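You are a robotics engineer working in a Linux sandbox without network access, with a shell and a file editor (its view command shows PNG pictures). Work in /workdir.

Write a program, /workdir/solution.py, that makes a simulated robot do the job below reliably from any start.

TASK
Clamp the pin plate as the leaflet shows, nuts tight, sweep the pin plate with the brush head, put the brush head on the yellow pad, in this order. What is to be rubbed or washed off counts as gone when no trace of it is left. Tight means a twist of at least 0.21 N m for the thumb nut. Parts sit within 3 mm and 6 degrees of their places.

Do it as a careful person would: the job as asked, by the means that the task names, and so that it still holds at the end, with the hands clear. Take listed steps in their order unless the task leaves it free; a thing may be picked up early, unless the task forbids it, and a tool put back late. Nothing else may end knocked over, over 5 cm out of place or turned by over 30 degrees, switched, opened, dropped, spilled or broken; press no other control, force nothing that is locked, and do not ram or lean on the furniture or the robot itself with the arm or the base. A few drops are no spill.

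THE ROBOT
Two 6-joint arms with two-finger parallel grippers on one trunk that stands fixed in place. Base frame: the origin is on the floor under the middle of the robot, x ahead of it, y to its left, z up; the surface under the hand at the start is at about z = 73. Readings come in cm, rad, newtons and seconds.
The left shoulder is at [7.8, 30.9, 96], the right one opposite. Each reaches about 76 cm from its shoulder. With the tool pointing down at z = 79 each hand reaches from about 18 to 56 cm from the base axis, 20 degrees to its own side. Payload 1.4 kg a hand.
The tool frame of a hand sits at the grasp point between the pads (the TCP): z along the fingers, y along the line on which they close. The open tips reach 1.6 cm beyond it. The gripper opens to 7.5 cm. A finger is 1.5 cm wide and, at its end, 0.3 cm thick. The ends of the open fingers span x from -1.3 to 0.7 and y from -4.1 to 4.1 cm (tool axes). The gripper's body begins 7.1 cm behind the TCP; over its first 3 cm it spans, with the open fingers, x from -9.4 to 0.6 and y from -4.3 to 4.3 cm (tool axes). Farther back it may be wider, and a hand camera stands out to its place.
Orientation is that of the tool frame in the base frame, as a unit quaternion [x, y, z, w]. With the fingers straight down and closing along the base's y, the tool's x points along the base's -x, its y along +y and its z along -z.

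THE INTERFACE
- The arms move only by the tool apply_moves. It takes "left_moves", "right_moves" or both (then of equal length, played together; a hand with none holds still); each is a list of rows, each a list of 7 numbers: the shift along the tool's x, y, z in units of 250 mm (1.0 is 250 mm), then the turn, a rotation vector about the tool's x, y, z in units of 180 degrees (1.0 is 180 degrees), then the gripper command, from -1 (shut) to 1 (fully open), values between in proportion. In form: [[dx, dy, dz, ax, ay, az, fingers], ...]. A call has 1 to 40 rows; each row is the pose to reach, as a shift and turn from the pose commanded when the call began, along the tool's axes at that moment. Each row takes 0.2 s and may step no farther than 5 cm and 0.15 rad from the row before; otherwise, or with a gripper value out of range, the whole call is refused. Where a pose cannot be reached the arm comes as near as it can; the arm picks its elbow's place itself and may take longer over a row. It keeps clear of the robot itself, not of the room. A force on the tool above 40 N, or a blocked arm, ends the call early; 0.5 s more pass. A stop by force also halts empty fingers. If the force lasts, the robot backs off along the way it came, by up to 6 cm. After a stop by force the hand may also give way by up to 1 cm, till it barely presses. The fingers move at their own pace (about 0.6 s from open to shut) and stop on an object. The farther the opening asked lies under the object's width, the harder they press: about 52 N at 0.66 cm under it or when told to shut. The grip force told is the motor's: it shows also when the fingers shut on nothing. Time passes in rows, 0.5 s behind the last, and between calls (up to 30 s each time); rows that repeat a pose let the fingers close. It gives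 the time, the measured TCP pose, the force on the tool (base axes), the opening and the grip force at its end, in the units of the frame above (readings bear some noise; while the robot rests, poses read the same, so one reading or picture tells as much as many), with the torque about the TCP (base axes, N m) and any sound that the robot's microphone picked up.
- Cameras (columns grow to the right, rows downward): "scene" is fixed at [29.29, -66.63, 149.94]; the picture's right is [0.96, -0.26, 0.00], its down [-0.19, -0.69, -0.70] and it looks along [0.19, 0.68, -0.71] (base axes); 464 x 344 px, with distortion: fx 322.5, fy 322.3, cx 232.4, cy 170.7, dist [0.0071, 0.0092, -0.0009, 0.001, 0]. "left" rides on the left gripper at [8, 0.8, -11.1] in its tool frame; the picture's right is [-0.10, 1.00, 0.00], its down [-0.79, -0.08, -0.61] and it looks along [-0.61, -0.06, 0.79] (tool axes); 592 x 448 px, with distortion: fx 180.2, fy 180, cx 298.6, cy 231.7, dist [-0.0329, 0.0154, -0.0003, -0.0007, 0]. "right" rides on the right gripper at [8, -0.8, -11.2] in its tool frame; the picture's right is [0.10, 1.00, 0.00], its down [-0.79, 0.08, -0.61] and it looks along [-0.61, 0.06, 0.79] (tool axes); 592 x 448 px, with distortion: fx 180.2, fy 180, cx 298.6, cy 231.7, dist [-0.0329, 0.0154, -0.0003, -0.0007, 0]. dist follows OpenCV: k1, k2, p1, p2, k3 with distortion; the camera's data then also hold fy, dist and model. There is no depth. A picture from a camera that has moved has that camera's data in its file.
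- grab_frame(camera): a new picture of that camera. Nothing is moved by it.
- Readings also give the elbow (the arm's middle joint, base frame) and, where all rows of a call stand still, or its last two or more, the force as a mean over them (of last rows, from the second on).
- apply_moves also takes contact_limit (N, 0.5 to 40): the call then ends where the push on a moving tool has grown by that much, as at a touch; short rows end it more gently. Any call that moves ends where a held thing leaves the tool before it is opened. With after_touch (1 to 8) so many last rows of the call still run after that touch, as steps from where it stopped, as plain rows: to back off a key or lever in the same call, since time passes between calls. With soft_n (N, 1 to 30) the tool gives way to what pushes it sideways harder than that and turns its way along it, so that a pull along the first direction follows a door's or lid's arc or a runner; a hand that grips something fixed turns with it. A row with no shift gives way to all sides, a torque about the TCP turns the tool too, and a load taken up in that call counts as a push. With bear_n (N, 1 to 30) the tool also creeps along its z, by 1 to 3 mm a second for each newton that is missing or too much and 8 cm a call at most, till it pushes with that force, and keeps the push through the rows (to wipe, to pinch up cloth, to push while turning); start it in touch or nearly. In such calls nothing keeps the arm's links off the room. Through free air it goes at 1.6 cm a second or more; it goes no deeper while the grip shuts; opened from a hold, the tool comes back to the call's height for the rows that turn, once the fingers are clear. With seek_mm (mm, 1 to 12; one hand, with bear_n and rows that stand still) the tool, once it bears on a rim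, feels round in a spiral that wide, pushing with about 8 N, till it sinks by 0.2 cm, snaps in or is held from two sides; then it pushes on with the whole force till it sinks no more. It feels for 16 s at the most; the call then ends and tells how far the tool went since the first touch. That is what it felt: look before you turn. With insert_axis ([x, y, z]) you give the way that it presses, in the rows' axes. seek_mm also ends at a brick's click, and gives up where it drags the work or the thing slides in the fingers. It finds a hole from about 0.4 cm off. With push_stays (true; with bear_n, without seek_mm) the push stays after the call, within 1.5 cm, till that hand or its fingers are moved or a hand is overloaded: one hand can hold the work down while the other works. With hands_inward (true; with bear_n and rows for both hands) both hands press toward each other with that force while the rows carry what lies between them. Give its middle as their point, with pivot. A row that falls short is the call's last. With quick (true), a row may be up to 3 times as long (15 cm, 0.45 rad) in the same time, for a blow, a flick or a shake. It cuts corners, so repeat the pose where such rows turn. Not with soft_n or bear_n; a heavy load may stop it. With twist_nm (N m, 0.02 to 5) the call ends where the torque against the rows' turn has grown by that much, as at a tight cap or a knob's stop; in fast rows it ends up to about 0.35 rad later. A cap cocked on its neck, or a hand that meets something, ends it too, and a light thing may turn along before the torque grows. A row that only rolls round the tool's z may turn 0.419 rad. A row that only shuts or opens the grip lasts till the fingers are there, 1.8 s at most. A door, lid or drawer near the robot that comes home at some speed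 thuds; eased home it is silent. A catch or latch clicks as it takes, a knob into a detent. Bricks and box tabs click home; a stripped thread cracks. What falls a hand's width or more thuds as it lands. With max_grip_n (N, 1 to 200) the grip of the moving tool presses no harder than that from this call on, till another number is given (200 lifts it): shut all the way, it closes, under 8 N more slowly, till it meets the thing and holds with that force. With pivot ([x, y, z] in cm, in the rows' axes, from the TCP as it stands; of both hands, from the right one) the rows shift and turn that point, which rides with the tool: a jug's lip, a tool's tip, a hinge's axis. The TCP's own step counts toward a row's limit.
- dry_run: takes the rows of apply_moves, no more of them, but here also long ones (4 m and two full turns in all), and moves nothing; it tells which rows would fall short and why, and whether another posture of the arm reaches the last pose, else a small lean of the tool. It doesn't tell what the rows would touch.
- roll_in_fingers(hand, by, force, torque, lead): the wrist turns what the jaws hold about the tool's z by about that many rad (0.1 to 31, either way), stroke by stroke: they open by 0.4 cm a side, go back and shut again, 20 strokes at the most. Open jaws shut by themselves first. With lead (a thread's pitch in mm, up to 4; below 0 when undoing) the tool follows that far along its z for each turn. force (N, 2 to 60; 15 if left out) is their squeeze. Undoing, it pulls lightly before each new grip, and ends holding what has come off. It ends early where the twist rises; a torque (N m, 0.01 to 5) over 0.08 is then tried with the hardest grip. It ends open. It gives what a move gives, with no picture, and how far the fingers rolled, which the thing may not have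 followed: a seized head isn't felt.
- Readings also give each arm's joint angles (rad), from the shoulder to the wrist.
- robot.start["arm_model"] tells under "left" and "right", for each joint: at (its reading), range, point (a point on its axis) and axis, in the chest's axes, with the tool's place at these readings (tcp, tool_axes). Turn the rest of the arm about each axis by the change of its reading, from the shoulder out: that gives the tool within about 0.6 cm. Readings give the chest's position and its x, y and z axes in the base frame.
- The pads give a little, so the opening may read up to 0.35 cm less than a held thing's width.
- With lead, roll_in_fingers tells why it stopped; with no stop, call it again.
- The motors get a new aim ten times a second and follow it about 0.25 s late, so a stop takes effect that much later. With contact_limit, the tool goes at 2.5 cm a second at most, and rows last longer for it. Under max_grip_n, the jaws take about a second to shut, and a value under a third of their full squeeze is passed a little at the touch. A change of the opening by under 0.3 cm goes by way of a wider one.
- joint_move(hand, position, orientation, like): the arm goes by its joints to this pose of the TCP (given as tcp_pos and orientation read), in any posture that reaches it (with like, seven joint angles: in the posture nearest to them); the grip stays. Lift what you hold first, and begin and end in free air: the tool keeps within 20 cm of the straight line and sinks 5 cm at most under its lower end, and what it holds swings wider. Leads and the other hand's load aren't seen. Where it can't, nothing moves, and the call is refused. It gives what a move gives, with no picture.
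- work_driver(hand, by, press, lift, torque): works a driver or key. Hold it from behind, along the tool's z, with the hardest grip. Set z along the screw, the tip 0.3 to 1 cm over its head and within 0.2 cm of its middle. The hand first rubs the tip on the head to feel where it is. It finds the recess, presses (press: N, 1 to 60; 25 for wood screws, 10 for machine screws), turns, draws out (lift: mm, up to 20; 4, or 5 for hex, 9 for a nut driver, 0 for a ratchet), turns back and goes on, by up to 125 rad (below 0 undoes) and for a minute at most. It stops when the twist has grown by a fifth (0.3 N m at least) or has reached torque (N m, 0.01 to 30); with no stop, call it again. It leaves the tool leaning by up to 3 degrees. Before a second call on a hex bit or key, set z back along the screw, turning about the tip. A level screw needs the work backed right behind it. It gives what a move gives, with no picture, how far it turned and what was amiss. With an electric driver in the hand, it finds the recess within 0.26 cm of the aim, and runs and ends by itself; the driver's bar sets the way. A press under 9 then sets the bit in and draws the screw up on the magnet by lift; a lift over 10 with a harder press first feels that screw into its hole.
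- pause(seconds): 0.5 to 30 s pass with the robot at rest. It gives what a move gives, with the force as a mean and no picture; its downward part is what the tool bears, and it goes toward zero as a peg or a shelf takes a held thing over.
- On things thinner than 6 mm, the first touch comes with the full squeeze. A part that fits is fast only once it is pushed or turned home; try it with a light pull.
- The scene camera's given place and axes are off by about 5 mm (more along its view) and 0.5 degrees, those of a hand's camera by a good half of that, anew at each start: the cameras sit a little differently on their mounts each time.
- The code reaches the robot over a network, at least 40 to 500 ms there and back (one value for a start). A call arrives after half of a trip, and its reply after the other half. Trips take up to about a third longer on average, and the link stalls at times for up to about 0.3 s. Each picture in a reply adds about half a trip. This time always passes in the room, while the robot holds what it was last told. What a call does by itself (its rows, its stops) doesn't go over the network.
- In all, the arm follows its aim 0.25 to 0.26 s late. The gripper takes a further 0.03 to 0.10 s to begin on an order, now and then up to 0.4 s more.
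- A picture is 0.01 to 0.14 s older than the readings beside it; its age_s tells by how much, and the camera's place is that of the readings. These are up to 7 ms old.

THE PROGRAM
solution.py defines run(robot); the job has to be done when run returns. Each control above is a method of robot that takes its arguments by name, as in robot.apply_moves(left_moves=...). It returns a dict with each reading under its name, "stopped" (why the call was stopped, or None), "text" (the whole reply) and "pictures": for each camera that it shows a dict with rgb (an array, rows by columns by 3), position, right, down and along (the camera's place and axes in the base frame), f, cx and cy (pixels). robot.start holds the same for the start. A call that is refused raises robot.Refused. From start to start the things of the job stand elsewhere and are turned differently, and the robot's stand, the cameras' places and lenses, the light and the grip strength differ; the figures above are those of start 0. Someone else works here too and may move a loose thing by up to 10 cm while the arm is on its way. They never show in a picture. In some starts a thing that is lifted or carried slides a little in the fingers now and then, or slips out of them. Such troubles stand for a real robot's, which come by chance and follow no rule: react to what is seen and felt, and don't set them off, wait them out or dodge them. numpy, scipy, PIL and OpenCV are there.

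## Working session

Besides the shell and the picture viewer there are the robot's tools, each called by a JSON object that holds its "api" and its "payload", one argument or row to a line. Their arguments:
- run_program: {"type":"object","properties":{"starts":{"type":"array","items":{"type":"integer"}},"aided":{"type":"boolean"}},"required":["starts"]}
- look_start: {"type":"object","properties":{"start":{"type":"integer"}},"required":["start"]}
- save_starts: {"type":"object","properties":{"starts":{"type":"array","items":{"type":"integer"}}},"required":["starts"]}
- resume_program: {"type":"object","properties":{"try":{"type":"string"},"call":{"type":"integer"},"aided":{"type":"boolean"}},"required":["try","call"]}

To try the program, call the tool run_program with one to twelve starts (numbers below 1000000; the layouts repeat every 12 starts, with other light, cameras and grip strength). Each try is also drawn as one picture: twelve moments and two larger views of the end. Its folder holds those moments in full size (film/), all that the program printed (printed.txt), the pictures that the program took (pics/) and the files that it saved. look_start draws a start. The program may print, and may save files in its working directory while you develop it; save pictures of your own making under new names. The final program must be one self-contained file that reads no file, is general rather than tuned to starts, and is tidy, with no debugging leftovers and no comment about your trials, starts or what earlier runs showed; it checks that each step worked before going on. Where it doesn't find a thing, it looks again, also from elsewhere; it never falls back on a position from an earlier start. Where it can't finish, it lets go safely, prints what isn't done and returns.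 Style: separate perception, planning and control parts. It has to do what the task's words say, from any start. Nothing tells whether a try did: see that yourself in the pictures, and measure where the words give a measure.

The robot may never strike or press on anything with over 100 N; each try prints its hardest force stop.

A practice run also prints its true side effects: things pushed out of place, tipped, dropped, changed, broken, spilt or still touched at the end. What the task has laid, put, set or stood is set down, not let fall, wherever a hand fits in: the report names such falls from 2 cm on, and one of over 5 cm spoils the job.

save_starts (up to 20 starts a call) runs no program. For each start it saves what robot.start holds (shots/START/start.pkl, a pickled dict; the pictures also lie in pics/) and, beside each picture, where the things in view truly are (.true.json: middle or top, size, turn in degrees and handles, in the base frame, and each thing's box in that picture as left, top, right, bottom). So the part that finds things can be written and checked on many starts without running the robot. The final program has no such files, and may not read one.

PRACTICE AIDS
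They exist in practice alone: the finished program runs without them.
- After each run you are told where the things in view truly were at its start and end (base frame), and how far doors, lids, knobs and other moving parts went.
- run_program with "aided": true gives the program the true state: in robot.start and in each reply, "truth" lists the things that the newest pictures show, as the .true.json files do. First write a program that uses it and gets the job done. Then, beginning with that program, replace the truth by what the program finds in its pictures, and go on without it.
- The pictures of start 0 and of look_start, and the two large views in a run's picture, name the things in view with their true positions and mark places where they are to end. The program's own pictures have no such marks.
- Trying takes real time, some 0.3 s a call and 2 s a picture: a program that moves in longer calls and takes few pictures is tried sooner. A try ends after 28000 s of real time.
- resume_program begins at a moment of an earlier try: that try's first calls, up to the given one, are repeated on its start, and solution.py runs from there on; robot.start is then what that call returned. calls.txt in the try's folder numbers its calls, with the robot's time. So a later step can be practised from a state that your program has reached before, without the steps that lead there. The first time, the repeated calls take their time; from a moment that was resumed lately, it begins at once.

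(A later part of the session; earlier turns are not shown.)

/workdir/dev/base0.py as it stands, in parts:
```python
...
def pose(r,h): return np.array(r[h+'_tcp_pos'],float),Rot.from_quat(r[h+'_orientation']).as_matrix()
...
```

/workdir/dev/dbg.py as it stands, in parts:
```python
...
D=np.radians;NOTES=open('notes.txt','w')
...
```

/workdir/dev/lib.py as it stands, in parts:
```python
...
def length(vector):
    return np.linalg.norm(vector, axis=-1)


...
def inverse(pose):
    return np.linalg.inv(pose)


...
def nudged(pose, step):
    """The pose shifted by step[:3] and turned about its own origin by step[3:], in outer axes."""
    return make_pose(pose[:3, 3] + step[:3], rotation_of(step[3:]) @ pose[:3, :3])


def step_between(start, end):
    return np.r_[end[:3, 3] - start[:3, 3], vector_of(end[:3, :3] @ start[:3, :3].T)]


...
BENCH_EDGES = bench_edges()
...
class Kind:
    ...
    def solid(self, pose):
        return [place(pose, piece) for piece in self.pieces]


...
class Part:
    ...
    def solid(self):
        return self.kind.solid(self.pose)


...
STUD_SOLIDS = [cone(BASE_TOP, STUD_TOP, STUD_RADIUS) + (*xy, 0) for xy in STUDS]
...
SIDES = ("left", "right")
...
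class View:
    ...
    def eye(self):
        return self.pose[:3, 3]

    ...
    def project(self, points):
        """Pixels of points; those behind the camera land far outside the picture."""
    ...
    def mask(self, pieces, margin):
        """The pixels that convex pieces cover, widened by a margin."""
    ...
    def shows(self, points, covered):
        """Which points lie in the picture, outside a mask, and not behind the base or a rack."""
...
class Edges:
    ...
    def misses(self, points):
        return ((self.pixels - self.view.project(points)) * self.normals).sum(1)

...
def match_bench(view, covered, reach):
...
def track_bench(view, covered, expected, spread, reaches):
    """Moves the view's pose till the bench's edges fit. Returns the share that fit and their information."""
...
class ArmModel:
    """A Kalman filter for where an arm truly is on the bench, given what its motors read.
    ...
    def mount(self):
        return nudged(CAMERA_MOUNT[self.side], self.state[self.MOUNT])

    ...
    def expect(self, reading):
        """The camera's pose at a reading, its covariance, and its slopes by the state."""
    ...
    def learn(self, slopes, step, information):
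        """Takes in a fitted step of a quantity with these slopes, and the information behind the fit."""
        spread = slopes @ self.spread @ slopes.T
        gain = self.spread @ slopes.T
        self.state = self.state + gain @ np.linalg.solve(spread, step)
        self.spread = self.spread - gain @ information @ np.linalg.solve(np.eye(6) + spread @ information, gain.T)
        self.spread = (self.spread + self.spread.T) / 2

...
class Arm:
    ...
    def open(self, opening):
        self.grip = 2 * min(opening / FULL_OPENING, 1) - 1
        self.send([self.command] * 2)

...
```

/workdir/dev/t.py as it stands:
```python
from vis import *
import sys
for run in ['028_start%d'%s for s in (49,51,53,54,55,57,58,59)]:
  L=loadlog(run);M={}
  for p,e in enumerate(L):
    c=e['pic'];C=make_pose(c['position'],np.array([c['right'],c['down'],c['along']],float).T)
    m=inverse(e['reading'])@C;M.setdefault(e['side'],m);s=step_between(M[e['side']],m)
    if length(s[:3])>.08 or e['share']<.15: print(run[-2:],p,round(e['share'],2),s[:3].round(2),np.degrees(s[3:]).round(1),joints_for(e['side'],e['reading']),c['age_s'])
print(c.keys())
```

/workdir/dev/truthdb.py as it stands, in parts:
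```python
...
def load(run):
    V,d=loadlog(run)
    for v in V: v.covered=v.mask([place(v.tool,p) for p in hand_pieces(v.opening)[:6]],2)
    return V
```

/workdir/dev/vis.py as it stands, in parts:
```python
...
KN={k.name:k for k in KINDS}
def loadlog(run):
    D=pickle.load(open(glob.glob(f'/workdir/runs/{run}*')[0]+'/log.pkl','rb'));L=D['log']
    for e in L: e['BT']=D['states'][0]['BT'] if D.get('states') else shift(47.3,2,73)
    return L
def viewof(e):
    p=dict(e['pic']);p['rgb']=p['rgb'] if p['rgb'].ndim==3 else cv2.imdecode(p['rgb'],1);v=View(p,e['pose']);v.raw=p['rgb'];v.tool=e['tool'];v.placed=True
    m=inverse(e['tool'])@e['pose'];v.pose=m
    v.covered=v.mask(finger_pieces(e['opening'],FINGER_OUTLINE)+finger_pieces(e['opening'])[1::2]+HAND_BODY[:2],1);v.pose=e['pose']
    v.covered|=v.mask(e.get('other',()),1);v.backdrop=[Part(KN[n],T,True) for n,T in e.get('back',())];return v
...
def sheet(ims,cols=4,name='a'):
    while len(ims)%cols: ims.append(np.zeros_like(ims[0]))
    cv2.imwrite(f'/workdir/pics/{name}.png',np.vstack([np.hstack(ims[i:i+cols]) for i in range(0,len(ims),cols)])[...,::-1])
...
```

```bash
cd /workdir/dev; sed -i 's/>.08 or/>.25 or/' t.py; OMP_NUM_THREADS=1 python t.py | cut -c1-200 | tail -40
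```

```text
53 58 0.48 [0.24 0.01 0.08] [ 0.1  0.3 -0.1] [-0.36  1.33  0.52  0.65  0.19  0.29] 0.103
53 60 0.04 [ 0.41 -0.08 -0.01] [ 0.3  0.9 -0.2] [-0.45  0.72  1.63  0.13  0.22  0.32] 0.103
53 61 0.1 [ 0.78 -0.26 -0.16] [ 0.7  2.1 -0.5] [-0.45  0.72  1.63  0.13  0.22  0.32] 0.093
53 62 0.58 [ 0.62 -0.2  -0.18] [ 0.7  1.9 -0.4] [-0.45  0.72  1.63  0.13  0.22  0.32] 0.093
53 63 0.04 [0.12 0.02 0.06] [-0.1 -0.  -0.1] [-0.46  0.74  1.58  0.21  0.22  0.33] 0.119
53 64 0.05 [0.12 0.02 0.06] [-0.1 -0.  -0.1] [-0.46  0.74  1.58  0.21  0.22  0.33] 0.119
54 18 0.73 [-0.05  0.32 -0.05] [ 0.1 -0.   0. ] [-0.69  1.12  0.81  1.25 -0.12  1.67] 0.024
54 20 0.73 [-0.09  0.3  -0.05] [ 0.   0.1 -0. ] [-0.68  1.13  0.8   1.24 -0.12  1.68] 0.047
54 38 0.05 [-0.01  0.02 -0.02] [-0.1 -0.2 -0. ] [-0.12  1.26  0.71  0.69 -0.09 -0.08] 0.042
58 120 0.78 [0.2  0.07 0.24] [-0.5  0.7  0.1] [-0.71  1.15  0.4   1.32 -0.22 -0.66] 0.027
dict_keys(['position', 'right', 'down', 'along', 'f', 'cx', 'cy', 'fy', 'dist', 'model', 'age_s', 'rgb'])
```

```bash
cd /workdir/dev; awk '$1>=167 && $1<=201' ../runs/028_start53/notes.txt | cut -c1-170; sed -n 176,192p ../runs/028_start53/calls.txt | tr '\n' ';'; cat > t.py <<'E'
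from vis import *
ims=[]
for run,ps in [('028_start53',[60,61,62,63,64,65])]:
  L=loadlog(run)
  for p in ps:
    e=L[p];v=viewof(e)
    im=v.raw.copy()
    pts=BENCH_EDGES[0];s=v.shows(pts,v.covered)
    for q in v.project(pts[s]): cv2.circle(im,tuple(np.round(q).astype(int)),1,(255,0,255),-1)
    ims.append(im)
sheet(ims,3)
E
OMP_NUM_THREADS=1 python t.py | cut -c1-200
```

```text
 167 p57  sits stop pin rating 0.74 agreement 0.59 mm [ 0.4 -0.6 -0. ] deg [-0. -0.  0.] at [ 3.9 -2.8  4.5] tilt 0 | err mm [-0.  0. -0.] true tilt 0
 167 p57  == t=395 real=647 stop pin left 2.9 [17.4  3.3  2. ] lean 40 hd  -38 pit  40 jaw   0 -> [3.9 2.8 4.5] lean 40 hd  -45 pit  40 jaw   0 
 169 p58  refit stop pin merit 1.20 mm [-0.7 -1.9 -0. ] deg [-0. -0. -0.] at [17.4  3.2  1.9] tilt 0 | err mm [-1.3 -2.5  0.5] true tilt 0
 170 p58     settle [ 0.   2.4 -2.6]
 171 p58     settle [ 0.2 -0.   0. ]
 172 p58     settle [-0.9  0.8 -0.6]
 173 p59  refit stop pin merit 1.30 mm [-0.1  0.1 -0. ] deg [-0. -0.  0.] at [17.4  3.2  1.9] tilt 0 | err mm [-1.4 -2.4  0.5] true tilt 0
 173 p59  at grasp mm [-0.9  0.9 -1.1] deg [0.5 0.6 0.4]
 174 p59  shut 1.76 1.84
 177 p60     low share 0.04 [-0.45  0.72  1.63  0.13  0.22  0.32]
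 178 p61     low share 0.1 [-0.45  0.72  1.63  0.13  0.22  0.32]
 179 p62    in hand 1 [0.51] mm [-0.7 -0.  -0.3] deg [ 0.  0. -0.] at [4.2 2.7 7.1] tilt 1 | err mm [-0.9  0.9  0.9] true tilt 0
 180 p62     settle [-7.9  3.5 -5. ]
 181 p62     settle [-3.1  1.8 -2.2]
 182 p62     settle [-1.3  0.8 -0.6]
 183 p62     settle [-1.1 -0.1 -0.7]
 184 p62  lowered left 0.73 True [0.7, -1.6, 0.8] mm [ 3.9 -1.5  7.3] deg [0.3 0.9 0.1]
 185 p62  rocked left 0.52 False [-1.7, 0.9, 10.2] mm [ 7.1 -4.   5.2] deg [-1.1 -0.9 -0.3]
 186 p62  rocked left 0.55 False [-2.8, 1.0, 8.4] mm [ 7.3 -4.1  5.5] deg [ 0.3 -0.1 -0.2]
 188 p63     low share 0.04 [-0.46  0.74  1.58  0.21  0.22  0.33]
 189 p64     low share 0.05 [-0.46  0.74  1.58  0.21  0.22  0.33]
 190 p64     surprise 0.58 mm [ 4.1 -1.2  2.6] deg [-0.5 -1.1  0.1]
 190 p65     low share 0.58 [-0.46  0.74  1.58  0.21  0.22  0.33]
 190 p65    in hand 1 [0.51] mm [-0.1 -0.   0. ] deg [ 0. -0. -0.] at [3.8 2.8 6.7] tilt 2 | err mm [-6.6  5.9 -4.7] true tilt 1
 193 p66    in hand 2 [0.06, 0.39] mm [-8.9 -0.   1.4] deg [-0.  -0.1  0. ] at [4.4 2.2 7.2] tilt 2 | err mm [-1.   0.3 -0.4] true tilt 1
 194 p66     settle [-3.3  2.  -1.3]
 195 p66     settle [-1.3  1.7 -0.9]
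 196 p66     settle [-0.8  0.4 -1.3]
 197 p66     settle [-0.8  0.9 -1.2]
 198 p66  lowered left 0.03 True [-1.4, 0.7, 2.3] mm [-0.2 -0.1  0.3] deg [0.8 1.3 0.1]
 201 p67  sits stop pin rating 0.71 agreement 0.57 mm [ 0.2  0.3 -0. ] deg [-0.2  0.1  0. ] at [3.9 2.8 4.5] tilt 0 | err mm [-0.  0. -0.] true tilt 0
 201 p67  == t=452 real=753 heel post right 0.2 [  1.7 -21.    3.4] lean  0 hd   15 pit  -0 jaw  -0 -> [  0.  -13.4   5. ] lean  0 hd   90 pit   0 jaw   0 
176 409.0 s apply_moves;177 409.1 s grab_frame;178 409.5 s grab_frame;179 409.9 s grab_frame;180 411.9 s apply_moves;181 413.5 s apply_moves;182 415.0 s apply_moves;183 416.4 s apply_moves;184 419.4 s apply_moves;185 421.8 s apply_moves;186 424.1 s apply_moves;187 425.5 s apply_moves;188 425.7 s grab_frame;189 426.1 s grab_frame;190 426.4 s grab_frame;191 433.5 s apply_moves;192 433.6 s grab_frame;
```

View /workdir/pics/a.png

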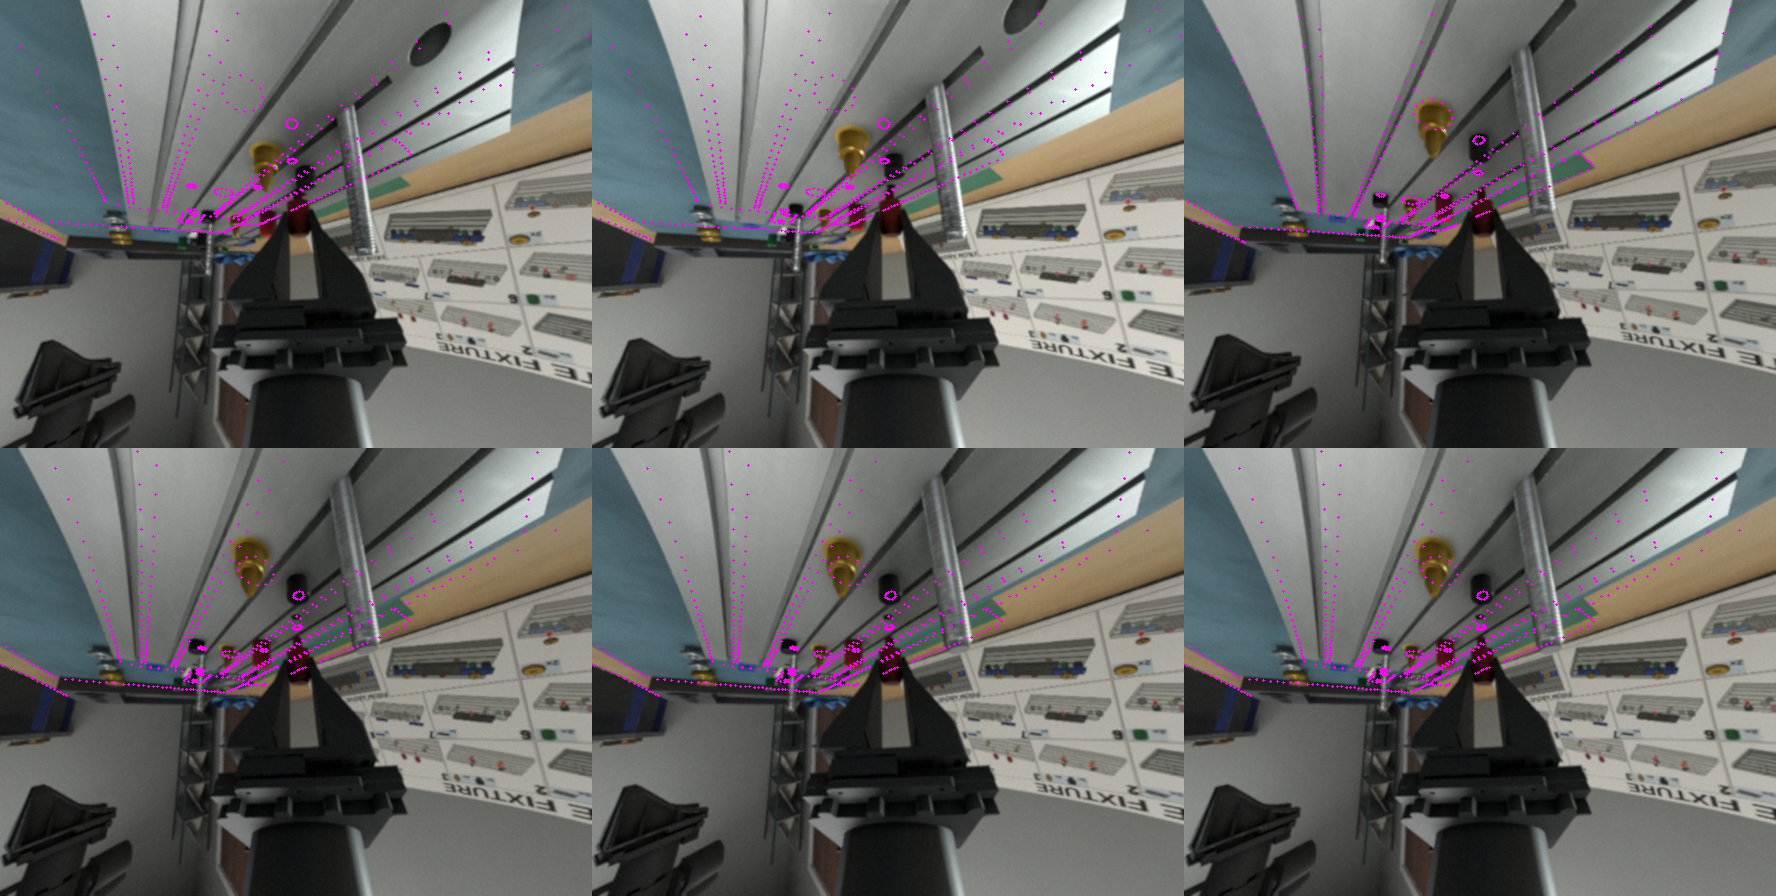

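```bash
cd /workdir/dev; cat > t.py <<'E'
from vis import *
rng=np.random.default_rng(0)
for run,ps in [('028_start53',[60,61,62,63,64,65]),('028_start54',[38,39,40])]:
  L=loadlog(run);ref=L[ps[2]]['pose']
  for p in ps:
    e=L[p];v=viewof(e);best=(0,None);S=np.diag(np.square([2,2,2,.1,.1,.1]))
    for k in range(60):
        v.pose=nudged(ref,rng.normal(size=6)*[1,1,1,.04,.04,.04]*(k>0));x=v.pose
        sh,_=track_bench(v,v.covered,x,S,[20,14,9,6,4,2.5,1.5])
        if sh>best[0]: best=(sh,v.pose)
    s=step_between(ref,best[1]);c=e['pic'];print(run,p,round(best[0],2),s[:3],np.degrees(s[3:]),np.array(c['position'])-L[ps[2]]['pic']['position'])
E
OMP_NUM_THREADS=1 python t.py | cut -c1-200
```

```text
028_start53 60 0.45 [-1.19  0.62 -0.92] [0.7  1.57 0.1 ] [ 0.27 -0.12  0.01]
028_start53 61 0.48 [-0.63  0.33 -0.45] [0.66 1.48 0.02] [-0.11  0.04 -0.12]
028_start53 62 0.49 [ 0.03 -0.03  0.06] [0.1  0.31 0.08] [0. 0. 0.]
028_start53 63 0.46 [ 0.3  -0.43  0.44] [ 0.93  0.96 -0.39] [ 0.4  -0.23  0.45]
028_start53 64 0.47 [ 0.31 -0.44  0.46] [ 0.95  1.02 -0.38] [ 0.4  -0.23  0.45]
028_start53 65 0.49 [ 0.31 -0.43  0.45] [ 0.93  0.99 -0.4 ] [ 0.4  -0.23  0.45]
028_start54 38 0.35 [-0.89  0.05 -0.5 ] [0.29 1.16 0.06] [-0.07  0.   -0.09]
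028_start54 39 0.33 [ 0.87  0.34 -2.02] [-0.57 -4.54 -0.39] [0. 0. 0.]
028_start54 40 0.33 [ 0.66  0.3  -1.39] [-0.66 -3.04 -0.48] [0. 0. 0.]
```

```bash
cd /workdir/dev; cat > treg.py <<'E'
from vis import *
import sys,lib
out=[]
for run in sys.argv[1:]:
  L=loadlog(run);S=pickle.load(open(glob.glob(f'/workdir/runs/{run}*')[0]+'/log.pkl','rb'))['states']
  st=S[1];ms={h:ArmModel(h,st['BT']) for h in SIDES}
  for h,a in zip(SIDES,st['arms']): ms[h].__dict__.update(a['model'])
  prev=None;D=[]
  for p,e in enumerate(L):
    if p<st['pics']: continue
    v=viewof(e);m=ms[e['side']];m.load=KN[e['held']].mass if e['held'] else 0
    x,sp,sl=m.expect(e['reading']);st_=[s for s in S if s['pics']<=p][-1]
    clutter=STUD_SOLIDS+[q for n,T,f in st_['parts'] for q in KN[n].solid(T)]
    cov=v.covered|v.mask(clutter,2);v.pose=e['pose'] if e['share']>=.3 else x
    sh,info=track_bench(v,cov,x,sp,[6,4,2.5,1.5]);E=match_bench(v,cov,1.5);fit=(abs(E.misses(E.points))<1).sum()
    step=step_between(x,v.pose);d=np.sqrt(step@np.linalg.solve(np.eye(6)+info@sp,info@step))
    tip=(v.pose@inverse(m.mount())-x@inverse(m.mount()))[:3,3]
    b=cv2.GaussianBlur(v.raw.astype('f4'),(0,0),1.5);df=None
    if prev is not None and np.allclose(prev[0],e['reading']): df=np.abs(b-prev[1]).max(2);df=(round(float(df.mean()),2),round(float((df>10).mean()),4))
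    prev=(e['reading'],b)
    if d>4.5 or fit/max(E.sought,100)<.3 or df or length(tip)>.35: print(run[-2:],p,f'd {d:.1f} fit {fit}/{E.sought}',(tip*10).round(0),df,e['held'])
    if fit/max(E.sought,30)>.3 and d<11: m.learn(sl,step,info);D.append(d)
  print(run,np.percentile(D,[50,80,90,95,99]).round(1))
E
export OMP_NUM_THREADS=1; python treg.py 028_start54 028_start51 028_start57 > a.txt 2>&1 & python treg.py 028_start59 028_start58 028_start49 > b.txt 2>&1; wait; cat a.txt b.txt | cut -c1-100
```

```text
54 24 d 5.1 fit 289/414 [-1.  0. -1.] None None
54 30 d 1.3 fit 18/68 [ 0. -0.  0.] None None
54 31 d 2.5 fit 24/69 [ 0. -1. -0.] (3.41, 0.0) None
54 37 d 5.1 fit 259/399 [-0.  1. -1.] None None
54 38 d 0.6 fit 5/41 [0. 0. 0.] None None
54 39 d 1.9 fit 24/41 [1. 0. 1.] (26.46, 0.6148) None
54 40 d 0.2 fit 22/41 [0. 0. 0.] (9.63, 0.391) None
028_start54 [1.5 2.1 2.5 3.3 5.1]
51 19 d 2.1 fit 20/33 [-2.  0. -3.] None None
51 20 d 0.2 fit 16/33 [ 0.  0. -0.] (0.83, 0.0) None
51 21 d 0.2 fit 20/33 [ 0. -0.  0.] (10.25, 0.4639) None
51 22 d 3.6 fit 22/28 [ 1. -1.  1.] None None
51 23 d 0.4 fit 22/28 [ 0. -0.  0.] (2.9, 0.0) None
51 24 d 0.2 fit 23/28 [ 0. -0. -0.] (1.67, 0.0) None
51 29 d 4.7 fit 341/491 [1. 2. 1.] None rest button
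51 41 d 5.1 fit 95/153 [ 1.  1. -1.] None None
51 57 d 5.0 fit 281/365 [ 0.  1. -1.] None locating pin
51 63 d 7.9 fit 277/403 [ 1.  2. -1.] None None
51 67 d 4.9 fit 269/354 [-0.  1. -1.] None None
51 76 d 5.9 fit 241/303 [ 0. -1. -1.] None heel post
51 86 d 4.6 fit 383/479 [ 0. -0. -1.] None buffer sleeve
51 92 d 7.6 fit 332/417 [ 1. -1. -1.] None buffer sleeve
51 110 d 5.1 fit 280/429 [ 0. -0. -0.] None None
51 127 d 5.2 fit 315/392 [-1. -0. -1.] None thick washer
51 132 d 4.7 fit 405/552 [ 0. -1. -1.] None None
51 138 d 5.4 fit 244/322 [ 0.  1. -1.] None None
51 144 d 5.4 fit 246/321 [-1. -0. -1.] None None
51 150 d 6.6 fit 372/498 [1. 1. 1.] None None
51 151 d 5.1 fit 385/496 [-1. -0. -1.] None None
51 168 d 6.2 fit 192/270 [2. 1. 1.] None brush head
51 171 d 5.1 fit 196/268 [2. 1. 0.] None brush head
028_start51 [2.1 3.4 4.6 5.1 7. ]
57 25 d 5.0 fit 297/396 [-0.  1. -1.] None None
57 29 d 4.5 fit 345/490 [ 0.  0. -1.] None None
57 34 d 5.7 fit 295/389 [ 0.  1. -1.] None None
57 40 d 0.7 fit 25/50 [ 0. -0.  0.] None None
57 41 d 0.3 fit 27/50 [-0. -0.  0.] (8.0, 0.2954) None
57 42 d 0.4 fit 26/49 [-0. -0.  0.] (1.24, 0.0001) None
57 49 d 4.5 fit 327/403 [-0. -1. -1.] None heel post
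57 62 d 1.5 fit 29/44 [ 0.  0. -0.] None None
57 63 d 0.3 fit 24/43 [-0.  0. -0.] (1.75, 0.0) None
57 64 d 0.5 fit 29/42 [ 0.  0. -0.] (0.89, 0.0) None
57 66 d 4.6 fit 342/393 [ 0. -1. -1.] None None
57 97 d 4.7 fit 460/547 [ 0. -1. -0.] None None
57 108 d 4.8 fit 243/324 [ 0.  1. -1.] None None
57 135 d 7.2 fit 321/421 [2. 3. 1.] None brush head
57 138 d 5.3 fit 316/407 [2. 2. 0.] None brush head
57 141 d 4.9 fit 309/403 [2. 2. 1.] None brush head
028_start57 [1.9 2.7 3.6 4.7 5.6]
59 36 d 4.6 fit 180/288 [ 0.  1. -1.] None None
59 43 d 7.0 fit 146/257 [-0. -1. -1.] None None
59 46 d 5.1 fit 167/206 [-1.  0. -1.] None None
59 54 d 5.7 fit 169/251 [-1. -0. -1.] None None
59 62 d 5.0 fit 269/379 [-1.  0. -1.] None None
59 78 d 6.3 fit 318/422 [ 1. -1. -1.] None None
59 82 d 4.6 fit 293/471 [-0. -1. -1.] None None
59 90 d 4.8 fit 254/366 [ 1. -0. -1.] None None
59 102 d 4.6 fit 267/359 [ 0. -1. -1.] None None
59 109 d 5.3 fit 393/581 [ 1. -0.  1.] None None
59 130 d 4.5 fit 210/315 [ 1. -0.  1.] None None
59 133 d 4.5 fit 367/527 [-1.  1. -0.] None None
59 134 d 4.7 fit 381/527 [-0. -0. -1.] None None
59 141 d 4.5 fit 384/518 [1. 0. 0.] None None
59 150 d 5.1 fit 324/425 [2. 2. 1.] None brush head
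59 157 d 5.1 fit 265/347 [1. 2. 1.] None brush head
59 160 d 3.7 fit 29/70 [-1. -1. -1.] None None
59 161 d 0.7 fit 33/70 [ 0. -0. -0.] (3.91, 0.0002) None
59 162 d 0.4 fit 35/70 [ 0. -0. -0.] (3.26, 0.0) None
028_start59 [1.8 3.4 4.5 5.  6. ]
58 21 d 2.5 fit 23/38 [ 0.  0. -1.] None None
58 47 d 4.6 fit 202/308 [ 0. -1. -1.] None None
58 53 d 1.3 fit 7/23 [-0.  0. -1.] None None
58 55 d 5.1 fit 343/413 [ 1. -1. -1.] None buffer sleeve
58 77 d 5.0 fit 406/534 [ 0. -1. -1.] None None
58 81 d 5.6 fit 276/356 [ 1. -1. -0.] None None
58 91 d 4.9 fit 253/329 [ 0.  1. -0.] None None
58 104 d 5.6 fit 417/504 [-1.  0. -0.] None None
58 105 d 5.7 fit 415/500 [ 1. -1.  0.] None None
58 120 d 7.9 fit 340/448 [-2.  5. -4.] None brush head
58 124 d 7.7 fit 338/426 [2. 2. 1.] None brush head
58 128 d 5.0 fit 321/397 [2. 1. 1.] None brush head
028_start58 [1.8 3.3 4.2 5.1 7.5]
49 25 d 5.1 fit 252/422 [ 1.  1. -1.] None None
49 29 d 4.7 fit 345/468 [-1.  0. -1.] None None
49 41 d 5.4 fit 143/226 [-1.  0. -1.] None stop pin
49 53 d 5.5 fit 270/367 [ 0. -1. -1.] None None
028_start49 [1.5 2.6 3.3 4.4 5.4]
```

```bash
cd /workdir/dev; wc -l src/*; cat mk.sh; cat ed.py; cat src/00_head.py src/10_geometry.py
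```

```text
    12 src/00_head.py
   103 src/10_geometry.py
    96 src/20_bench.py
    27 src/25_hand.py
    85 src/27_parts.py
    51 src/28_relief.py
    62 src/30_kinematics.py
   340 src/40_view.py
    77 src/42_outline.py
   103 src/44_colour.py
   243 src/46_detect.py
   174 src/50_scene.py
   174 src/55_grips.py
   337 src/60_plan.py
    56 src/62_watch.py
   205 src/70_arm.py
   498 src/80_job.py
  2643 total
#!/bin/bash
# usage: mk.sh [experiment.py [run call]]  -> builds dev/lib.py and solution.py
cd /workdir/dev
cat src/[0-9]*.py | grep -v '#D$' > lib.py
if [ -n "$1" ]; then cat src/[0-9]*.py dbg.py "$1" > ../solution.py; fi
if [ -n "$2" ]; then python - "$2" "$3" >> ../solution.py <<'PY'
import sys,pickle,glob,zlib,base64
S=pickle.load(open(glob.glob(f'/workdir/runs/{sys.argv[1]}*')[0]+'/log.pkl','rb'))['states']
st=[s for s in S if s['calls']==int(sys.argv[2])]
if not st: sys.exit('states: '+str([(s['calls'],s['kind']) for s in S]))
print('\nSTATE=%r'%base64.b64encode(zlib.compress(pickle.dumps(st[-1]))).decode())
PY
fi
import os
def path(f): return '/workdir/dev/'+('src/' if f[0].isdigit() else '')+f
def sub(f,a,b,n=1):
    f=path(f);s=open(f).read()
    assert s.count(a)>=1,(f,a)
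    assert n==0 or s.count(a)==1,('several',f,a)
    open(f,'w').write(s.replace(a,b))
def between(f,a,b,new):
    f=path(f);s=open(f).read();i=s.index(a);j=s.index(b,i) if b else len(s)
    open(f,'w').write(s[:i]+new+s[j:])
"""Clamps the pin plate as the leaflet shows, sweeps it, and puts the brush head on the pad."""

import copy
import functools
import itertools
from dataclasses import dataclass, field

import cv2
import numpy as np
from scipy.spatial import ConvexHull
from scipy.spatial.transform import Rotation

# --------------------------------------------------------------------------------------
# Geometry. Lengths are in cm, angles in rad, poses are 4 x 4 matrices (or stacks of them).
# --------------------------------------------------------------------------------------

UP = np.array([0.0, 0.0, 1.0])


def first(entry):
    return entry[0]


def unit(vector):
    vector = np.asarray(vector, float)
    return vector / (np.linalg.norm(vector, axis=-1, keepdims=True) + 1e-12)


def length(vector):
    return np.linalg.norm(vector, axis=-1)


def shift(x=0.0, y=0.0, z=0.0):
    x, y, z = np.broadcast_arrays(x, y, z)
    pose = np.tile(np.eye(4), x.shape + (1, 1))
    pose[..., :3, 3] = np.stack([x, y, z], -1)
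    return pose


def turn(axis, angle):
    """A turn about the axis "x", "y" or "z"."""
    angle = np.asarray(angle, float)
    i, j = {"x": (1, 2), "y": (2, 0), "z": (0, 1)}[axis]
    pose = np.tile(np.eye(4), angle.shape + (1, 1))
    pose[..., i, i] = pose[..., j, j] = np.cos(angle)
    pose[..., j, i] = np.sin(angle)
    pose[..., i, j] = -np.sin(angle)
    return pose


def make_pose(position, rotation):
    pose = np.eye(4)
    pose[:3, :3], pose[:3, 3] = rotation, position
    return pose


def rotation_of(vector):
    return cv2.Rodrigues(np.array(vector, float))[0]


def vector_of(rotation):
    return Rotation.from_matrix(rotation[..., :3, :3]).as_rotvec()


def vector_between(start, end):
    """The rotation vector that turns one direction into another."""
    axis = np.cross(unit(start), unit(end))
    return unit(axis) * np.arctan2(length(axis), unit(start) @ unit(end))


def inverse(pose):
    return np.linalg.inv(pose)


def place(pose, points):
    """Points of the pose's own frame, in the outer frame."""
    return np.asarray(points, float) @ np.swapaxes(pose[..., :3, :3], -1, -2) + (
        pose[..., None, :3, 3] if np.ndim(points) > 1 else pose[..., :3, 3])


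def nudged(pose, step):
    """The pose shifted by step[:3] and turned about its own origin by step[3:], in outer axes."""
    return make_pose(pose[:3, 3] + step[:3], rotation_of(step[3:]) @ pose[:3, :3])


def step_between(start, end):
    return np.r_[end[:3, 3] - start[:3, 3], vector_of(end[:3, :3] @ start[:3, :3].T)]


def straight_path(start, end, stride, swing):
    """Poses after start up to end, at most stride (cm) and swing (rad) apart."""
    step = step_between(start, end)
    count = int(np.ceil(max(length(step[:3]) / stride, length(step[3:]) / swing, 1e-9)))
    return [nudged(start, step * (k + 1) / count) for k in range(count)]


def tool_turn(heading, lean):
    """The tool with level jaws, its fingers leaning from straight down toward the heading."""
    return turn("z", heading) @ turn("y", np.pi - np.asarray(lean, float))


def wrapped(angle):
    return (angle + np.pi) % (2 * np.pi) - np.pi


def ring(radius, z, count=24):
    angle = np.arange(count) * 2 * np.pi / count
    return np.c_[radius * np.cos(angle), radius * np.sin(angle), np.full(count, float(z))]


def corners(*ranges):
    """Every combination of one value from each range."""
    return np.array(list(itertools.product(*ranges)), float)
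```

```bash
cd /workdir/dev; cat src/55_grips.py
```

```text
# --------------------------------------------------------------------------------------
# Planning: ways to hold a part, and what it costs to use them at a place.
# --------------------------------------------------------------------------------------

PINCH = np.array([0.0, 0.0, 0.95])
PAD_EDGES = ConvexHull([(-0.59, 1.57), (0.59, 1.57), (0.33, -0.6), (-2.3, -0.6)]).equations
JAW_PLAY = 1.1
LEAST_SLACK = 0.05


def surface_points(piece, spacing):
    """Points all over a piece that is given by eight corners."""
    cube = piece.reshape(2, 2, 2, 3)
    counts = [int(np.ceil(length(np.diff(cube, axis=axis)).max() / spacing)) + 1 for axis in range(3)]
    weights = [np.linspace((1, 0), (0, 1), count) for count in counts]
    outer = np.ones(counts, bool)
    outer[1:-1, 1:-1, 1:-1] = False
    return np.einsum("ia,jb,kc,abcd->ijkd", *weights, cube)[outer]


@functools.cache
def hand_points(opening):
    """Points on the fingertips, on the rest of the fingers, and on the hand's body."""
    fingers = finger_pieces(opening)
    return [np.vstack([surface_points(piece, spacing) for piece in pieces])
            for pieces, spacing in ((fingers[::2], 0.4), (fingers[1::2], 0.8), (HAND_BODY, 1.6))]


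def handles_of(kind):
    """Where a part can be held: frames whose y the jaws shut along, width, and the face's half sizes."""
    piece = kind.pieces[kind.handle]
    middle, half = shift(*piece.mean(0)), np.ptp(piece, axis=0) / 2
    if kind.round:
        return [(middle[None], kind.width, (0.0, half[2]))]
    sides = turn("z", [0, np.pi])
    if kind is not BRUSH:
        return [(sides, kind.width, half[::2])]
    shoulders = np.concatenate([shift(x, 0, -2.125) @ turn("x", np.pi / 2) @ sides for x in (-2.3, 2.3)])
    return [(middle @ turn("z", np.arange(12) * np.pi / 6), kind.width, (0.0, half[2])), (shoulders, 4.75, (0.8, 1.42))]


def pad_contact(tool, face):
    """How many points of a part's face lie well within the pads."""
    within = -(place(inverse(tool), face)[:, ::2] @ PAD_EDGES[:, :2].T + PAD_EDGES[:, 2]).max(1)
    return np.clip(within / 0.25, 0, 1).sum()


def keeps_off(kind, tool, width):
    """Whether the hand touches a part nowhere but with its pads."""
    points = place(tool, np.vstack(hand_points(width + 0.3))[::3])
    points = points[(np.abs(points) < kind.half).all(1)]
    return not (len(points) and kind.contains(points).any())


def grips_on(kind, frames, width, half):
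    """Tool poses in a part's frame that hold it by a handle, with their costs and the width."""
    offsets = {PLATE: (-0.6, 0, 0.6), STRAP: np.linspace(-2.4, 2.4, 5), BRUSH: (0,)}.get(kind, (-0.45, -0.33, -0.18, 0, 0.18, 0.33, 0.45))
    heights = np.linspace(-1, 1, 11 if kind.round else 7) * (half[1] + 0.3)
    offset, height, pitch = corners(offsets, heights, np.radians(np.arange(-180, 180, 5))).T
    tools = shift(offset, 0, height) @ tool_turn(0, pitch) @ shift(*-PINCH)
    face = corners(np.linspace(-half[0], half[0], int(half[0] / 0.08) + 1), [0], np.arange(0.025 - half[1], half[1], 0.05))
    contact = np.array([pad_contact(tool, face) for tool in tools])
    contact = np.minimum(contact / min(contact.max(), 300 if half[0] else 36 if kind is BRUSH else 26), 1)
    costs = 4 * (1 - contact) + np.abs(offset) * (0.25 if kind is STRAP else 1.0) + 0.3 * np.abs(height) * (kind is BRUSH)
    tools = (frames[:, None] @ tools[contact > 0.3]).reshape(-1, 4, 4)
    usable = [kind.round or keeps_off(kind, tool, width) for tool in tools]
    return tools[usable], np.tile(costs[contact > 0.3], len(frames))[usable], np.full(sum(usable), width)


@functools.cache
def grips_for(kind):
    return [np.concatenate(column) for column in zip(*[grips_on(kind, *handle) for handle in handles_of(kind)])]


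def symmetries(kind):
    """The turns that leave a part as it was."""
    turns = turn("z", np.arange(24) * np.pi / 12 if kind.round else [0] if kind is STRAP else [0, np.pi])
    return np.concatenate([turns, turn("x", np.pi) @ turns]) if kind.reversible else turns


def reach_costs(model, tools, rise):
    """What it costs an arm to take up tool poses and to move straight up from them. A stretched arm is unsteady."""
    costs = np.zeros(len(tools))
    for height in (0.0, rise):
        joints = model.joints_at(shift(z=height) @ tools, rounds=0)
        slack, stretch = slack_of(joints), np.maximum(1 - (joints[:, 2] - JOINT_LOW[2]) / 0.3, 0)
        strain = 1.2 * np.maximum(1 - slack / 0.3, 0) ** 2 + 2 * stretch ** 2 + 0.08 * joints[:, 5] ** 2
        costs += np.where(slack > LEAST_SLACK, strain, np.inf)
    return costs


def crowding_costs(tools, obstacles, width, opening):
    """What it costs to have the hand, shut to a width or open, at tool poses among obstacles."""
    tips, shanks, body = hand_points(opening)
    tips = np.vstack([tips, hand_points(width)[0]])
    tests = [(body, 1.0, 0.3, np.inf), (tips, 0.125, 0.02, np.inf), (shanks, 0.375, 0.15, np.inf), (tips, 0.125, 0.1, 1.0),
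             (tips, 0.25, 0.2, 1.5), (tips, 0.5, 0.2, 1.0), (tips, 0.875, 0.3, 0.5),
             (shanks, 0.875, 0.6, 1.0), (body, 1.5, 1.0, 1.0)]
    costs = np.zeros(len(tools))
    for points, margin, headroom, price in tests:
        live = np.flatnonzero(np.isfinite(costs))
        costs[live[obstacles.widened(margin).gap(tools[live], points) < headroom]] += price
    return costs


class Site:
    """A place where a part rests, with the cost of holding it there for each arm and grip.

    depth is how far the part slides straight down into the place, and sway how far it is moved to
    either side along y there. The hand comes straight down, and then goes along its fingers by
    run_up. The costs leave out what stands around until check has been called for a grip.
    """

    def __init__(self, kind, pose, depth, obstacles, models, price=0.0, sway=0.0, run_up=0.0):
        self.kind, self.pose, self.depth, self.obstacles = kind, pose, depth, obstacles
        self.sway, self.run_up = sway, run_up
        self.poses = pose @ symmetries(kind)
        self.grips, grip_costs, self.widths = grips_for(kind)
        self.checked = np.zeros(len(self.grips), bool)

        downward = -self.grips[:, :3, 2] @ self.poses[:, 2, :3].T
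        grip, posed = np.nonzero(downward > 0.45)
        clear = FLOOR.gap(self.poses[posed] @ self.grips[grip], np.vstack(hand_pieces(kind.width + JAW_PLAY))) > 0.02
        self.grip, self.posed = grip[clear], posed[clear]
        tools = self.poses[self.posed] @ self.grips[self.grip]
        self.options = price + grip_costs[self.grip] / 2 + 3 * (1 + tools[:, 2, 2]) + 0.6 * sway * tools[:, 0, 1] ** 2
        self.options = self.options + [np.max([reach_costs(model, way, depth + 1.5) for way in self.extremes(tools)], 0)
                                       for model in models]
        self.sum_up()

    def extremes(self, tools):
        """The ends of the ways that the hand goes here."""
        return [shift(y=y) @ tools @ shift(z=-back) for y in {-self.sway, 0.0, self.sway} for back in {0.0, self.run_up}]

    def sum_up(self):
        live = np.isfinite(self.options).any(0)
        self.options, self.grip, self.posed = self.options[:, live], self.grip[live], self.posed[live]
        self.costs = np.full((len(self.options), len(self.grips)), np.inf, np.float32)
        for costs, options in zip(self.costs, self.options):
            np.minimum.at(costs, self.grip, options)

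    def check(self, grips):
        fresh = np.isin(self.grip, grips) & ~self.checked[self.grip]
        self.checked[grips] = True
        if fresh.any():
            itself = NOTHING.covered_with(self.kind.solid(self.pose)).widened(0.25)
            for width in np.unique(self.widths):
                rows = np.flatnonzero(fresh & (self.widths[self.grip] == width))
                tools = self.poses[self.posed[rows]] @ self.grips[self.grip[rows]]
                free = itself.gap(tools @ shift(z=-self.run_up), np.vstack(hand_points(width + JAW_PLAY))) > 0.1
                for back in np.arange(self.run_up, 0, -0.7):
                    backed = self.grips[self.grip[rows]] @ shift(z=-back)
                    free &= np.array([keeps_off(self.kind, grip, width + 0.4) for grip in backed], bool)
                crowding = [crowding_costs(way, self.obstacles, width, width + JAW_PLAY) for way in self.extremes(tools)]
                self.options[:, rows] += np.where(free, np.max(crowding, 0), np.inf)
            self.sum_up()

    def only(self, arm, grip):
        """The same site for a part that is already held."""
        site = copy.copy(self)
        site.options = np.where((np.arange(len(self.options)) == arm)[:, None] & (self.grip == grip), self.options, np.inf)
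        site.sum_up()
        return site

    def charge(self, costs):
        """Adds a cost for each arm and grip."""
        self.options += costs[:, self.grip]
        self.sum_up()

    def best_pose(self, arm, grip):
        """Which of the part's equal poses suits a grip best."""
        return self.poses[self.posed[np.where(self.grip == grip, self.options[arm], np.inf).argmin()]]
```

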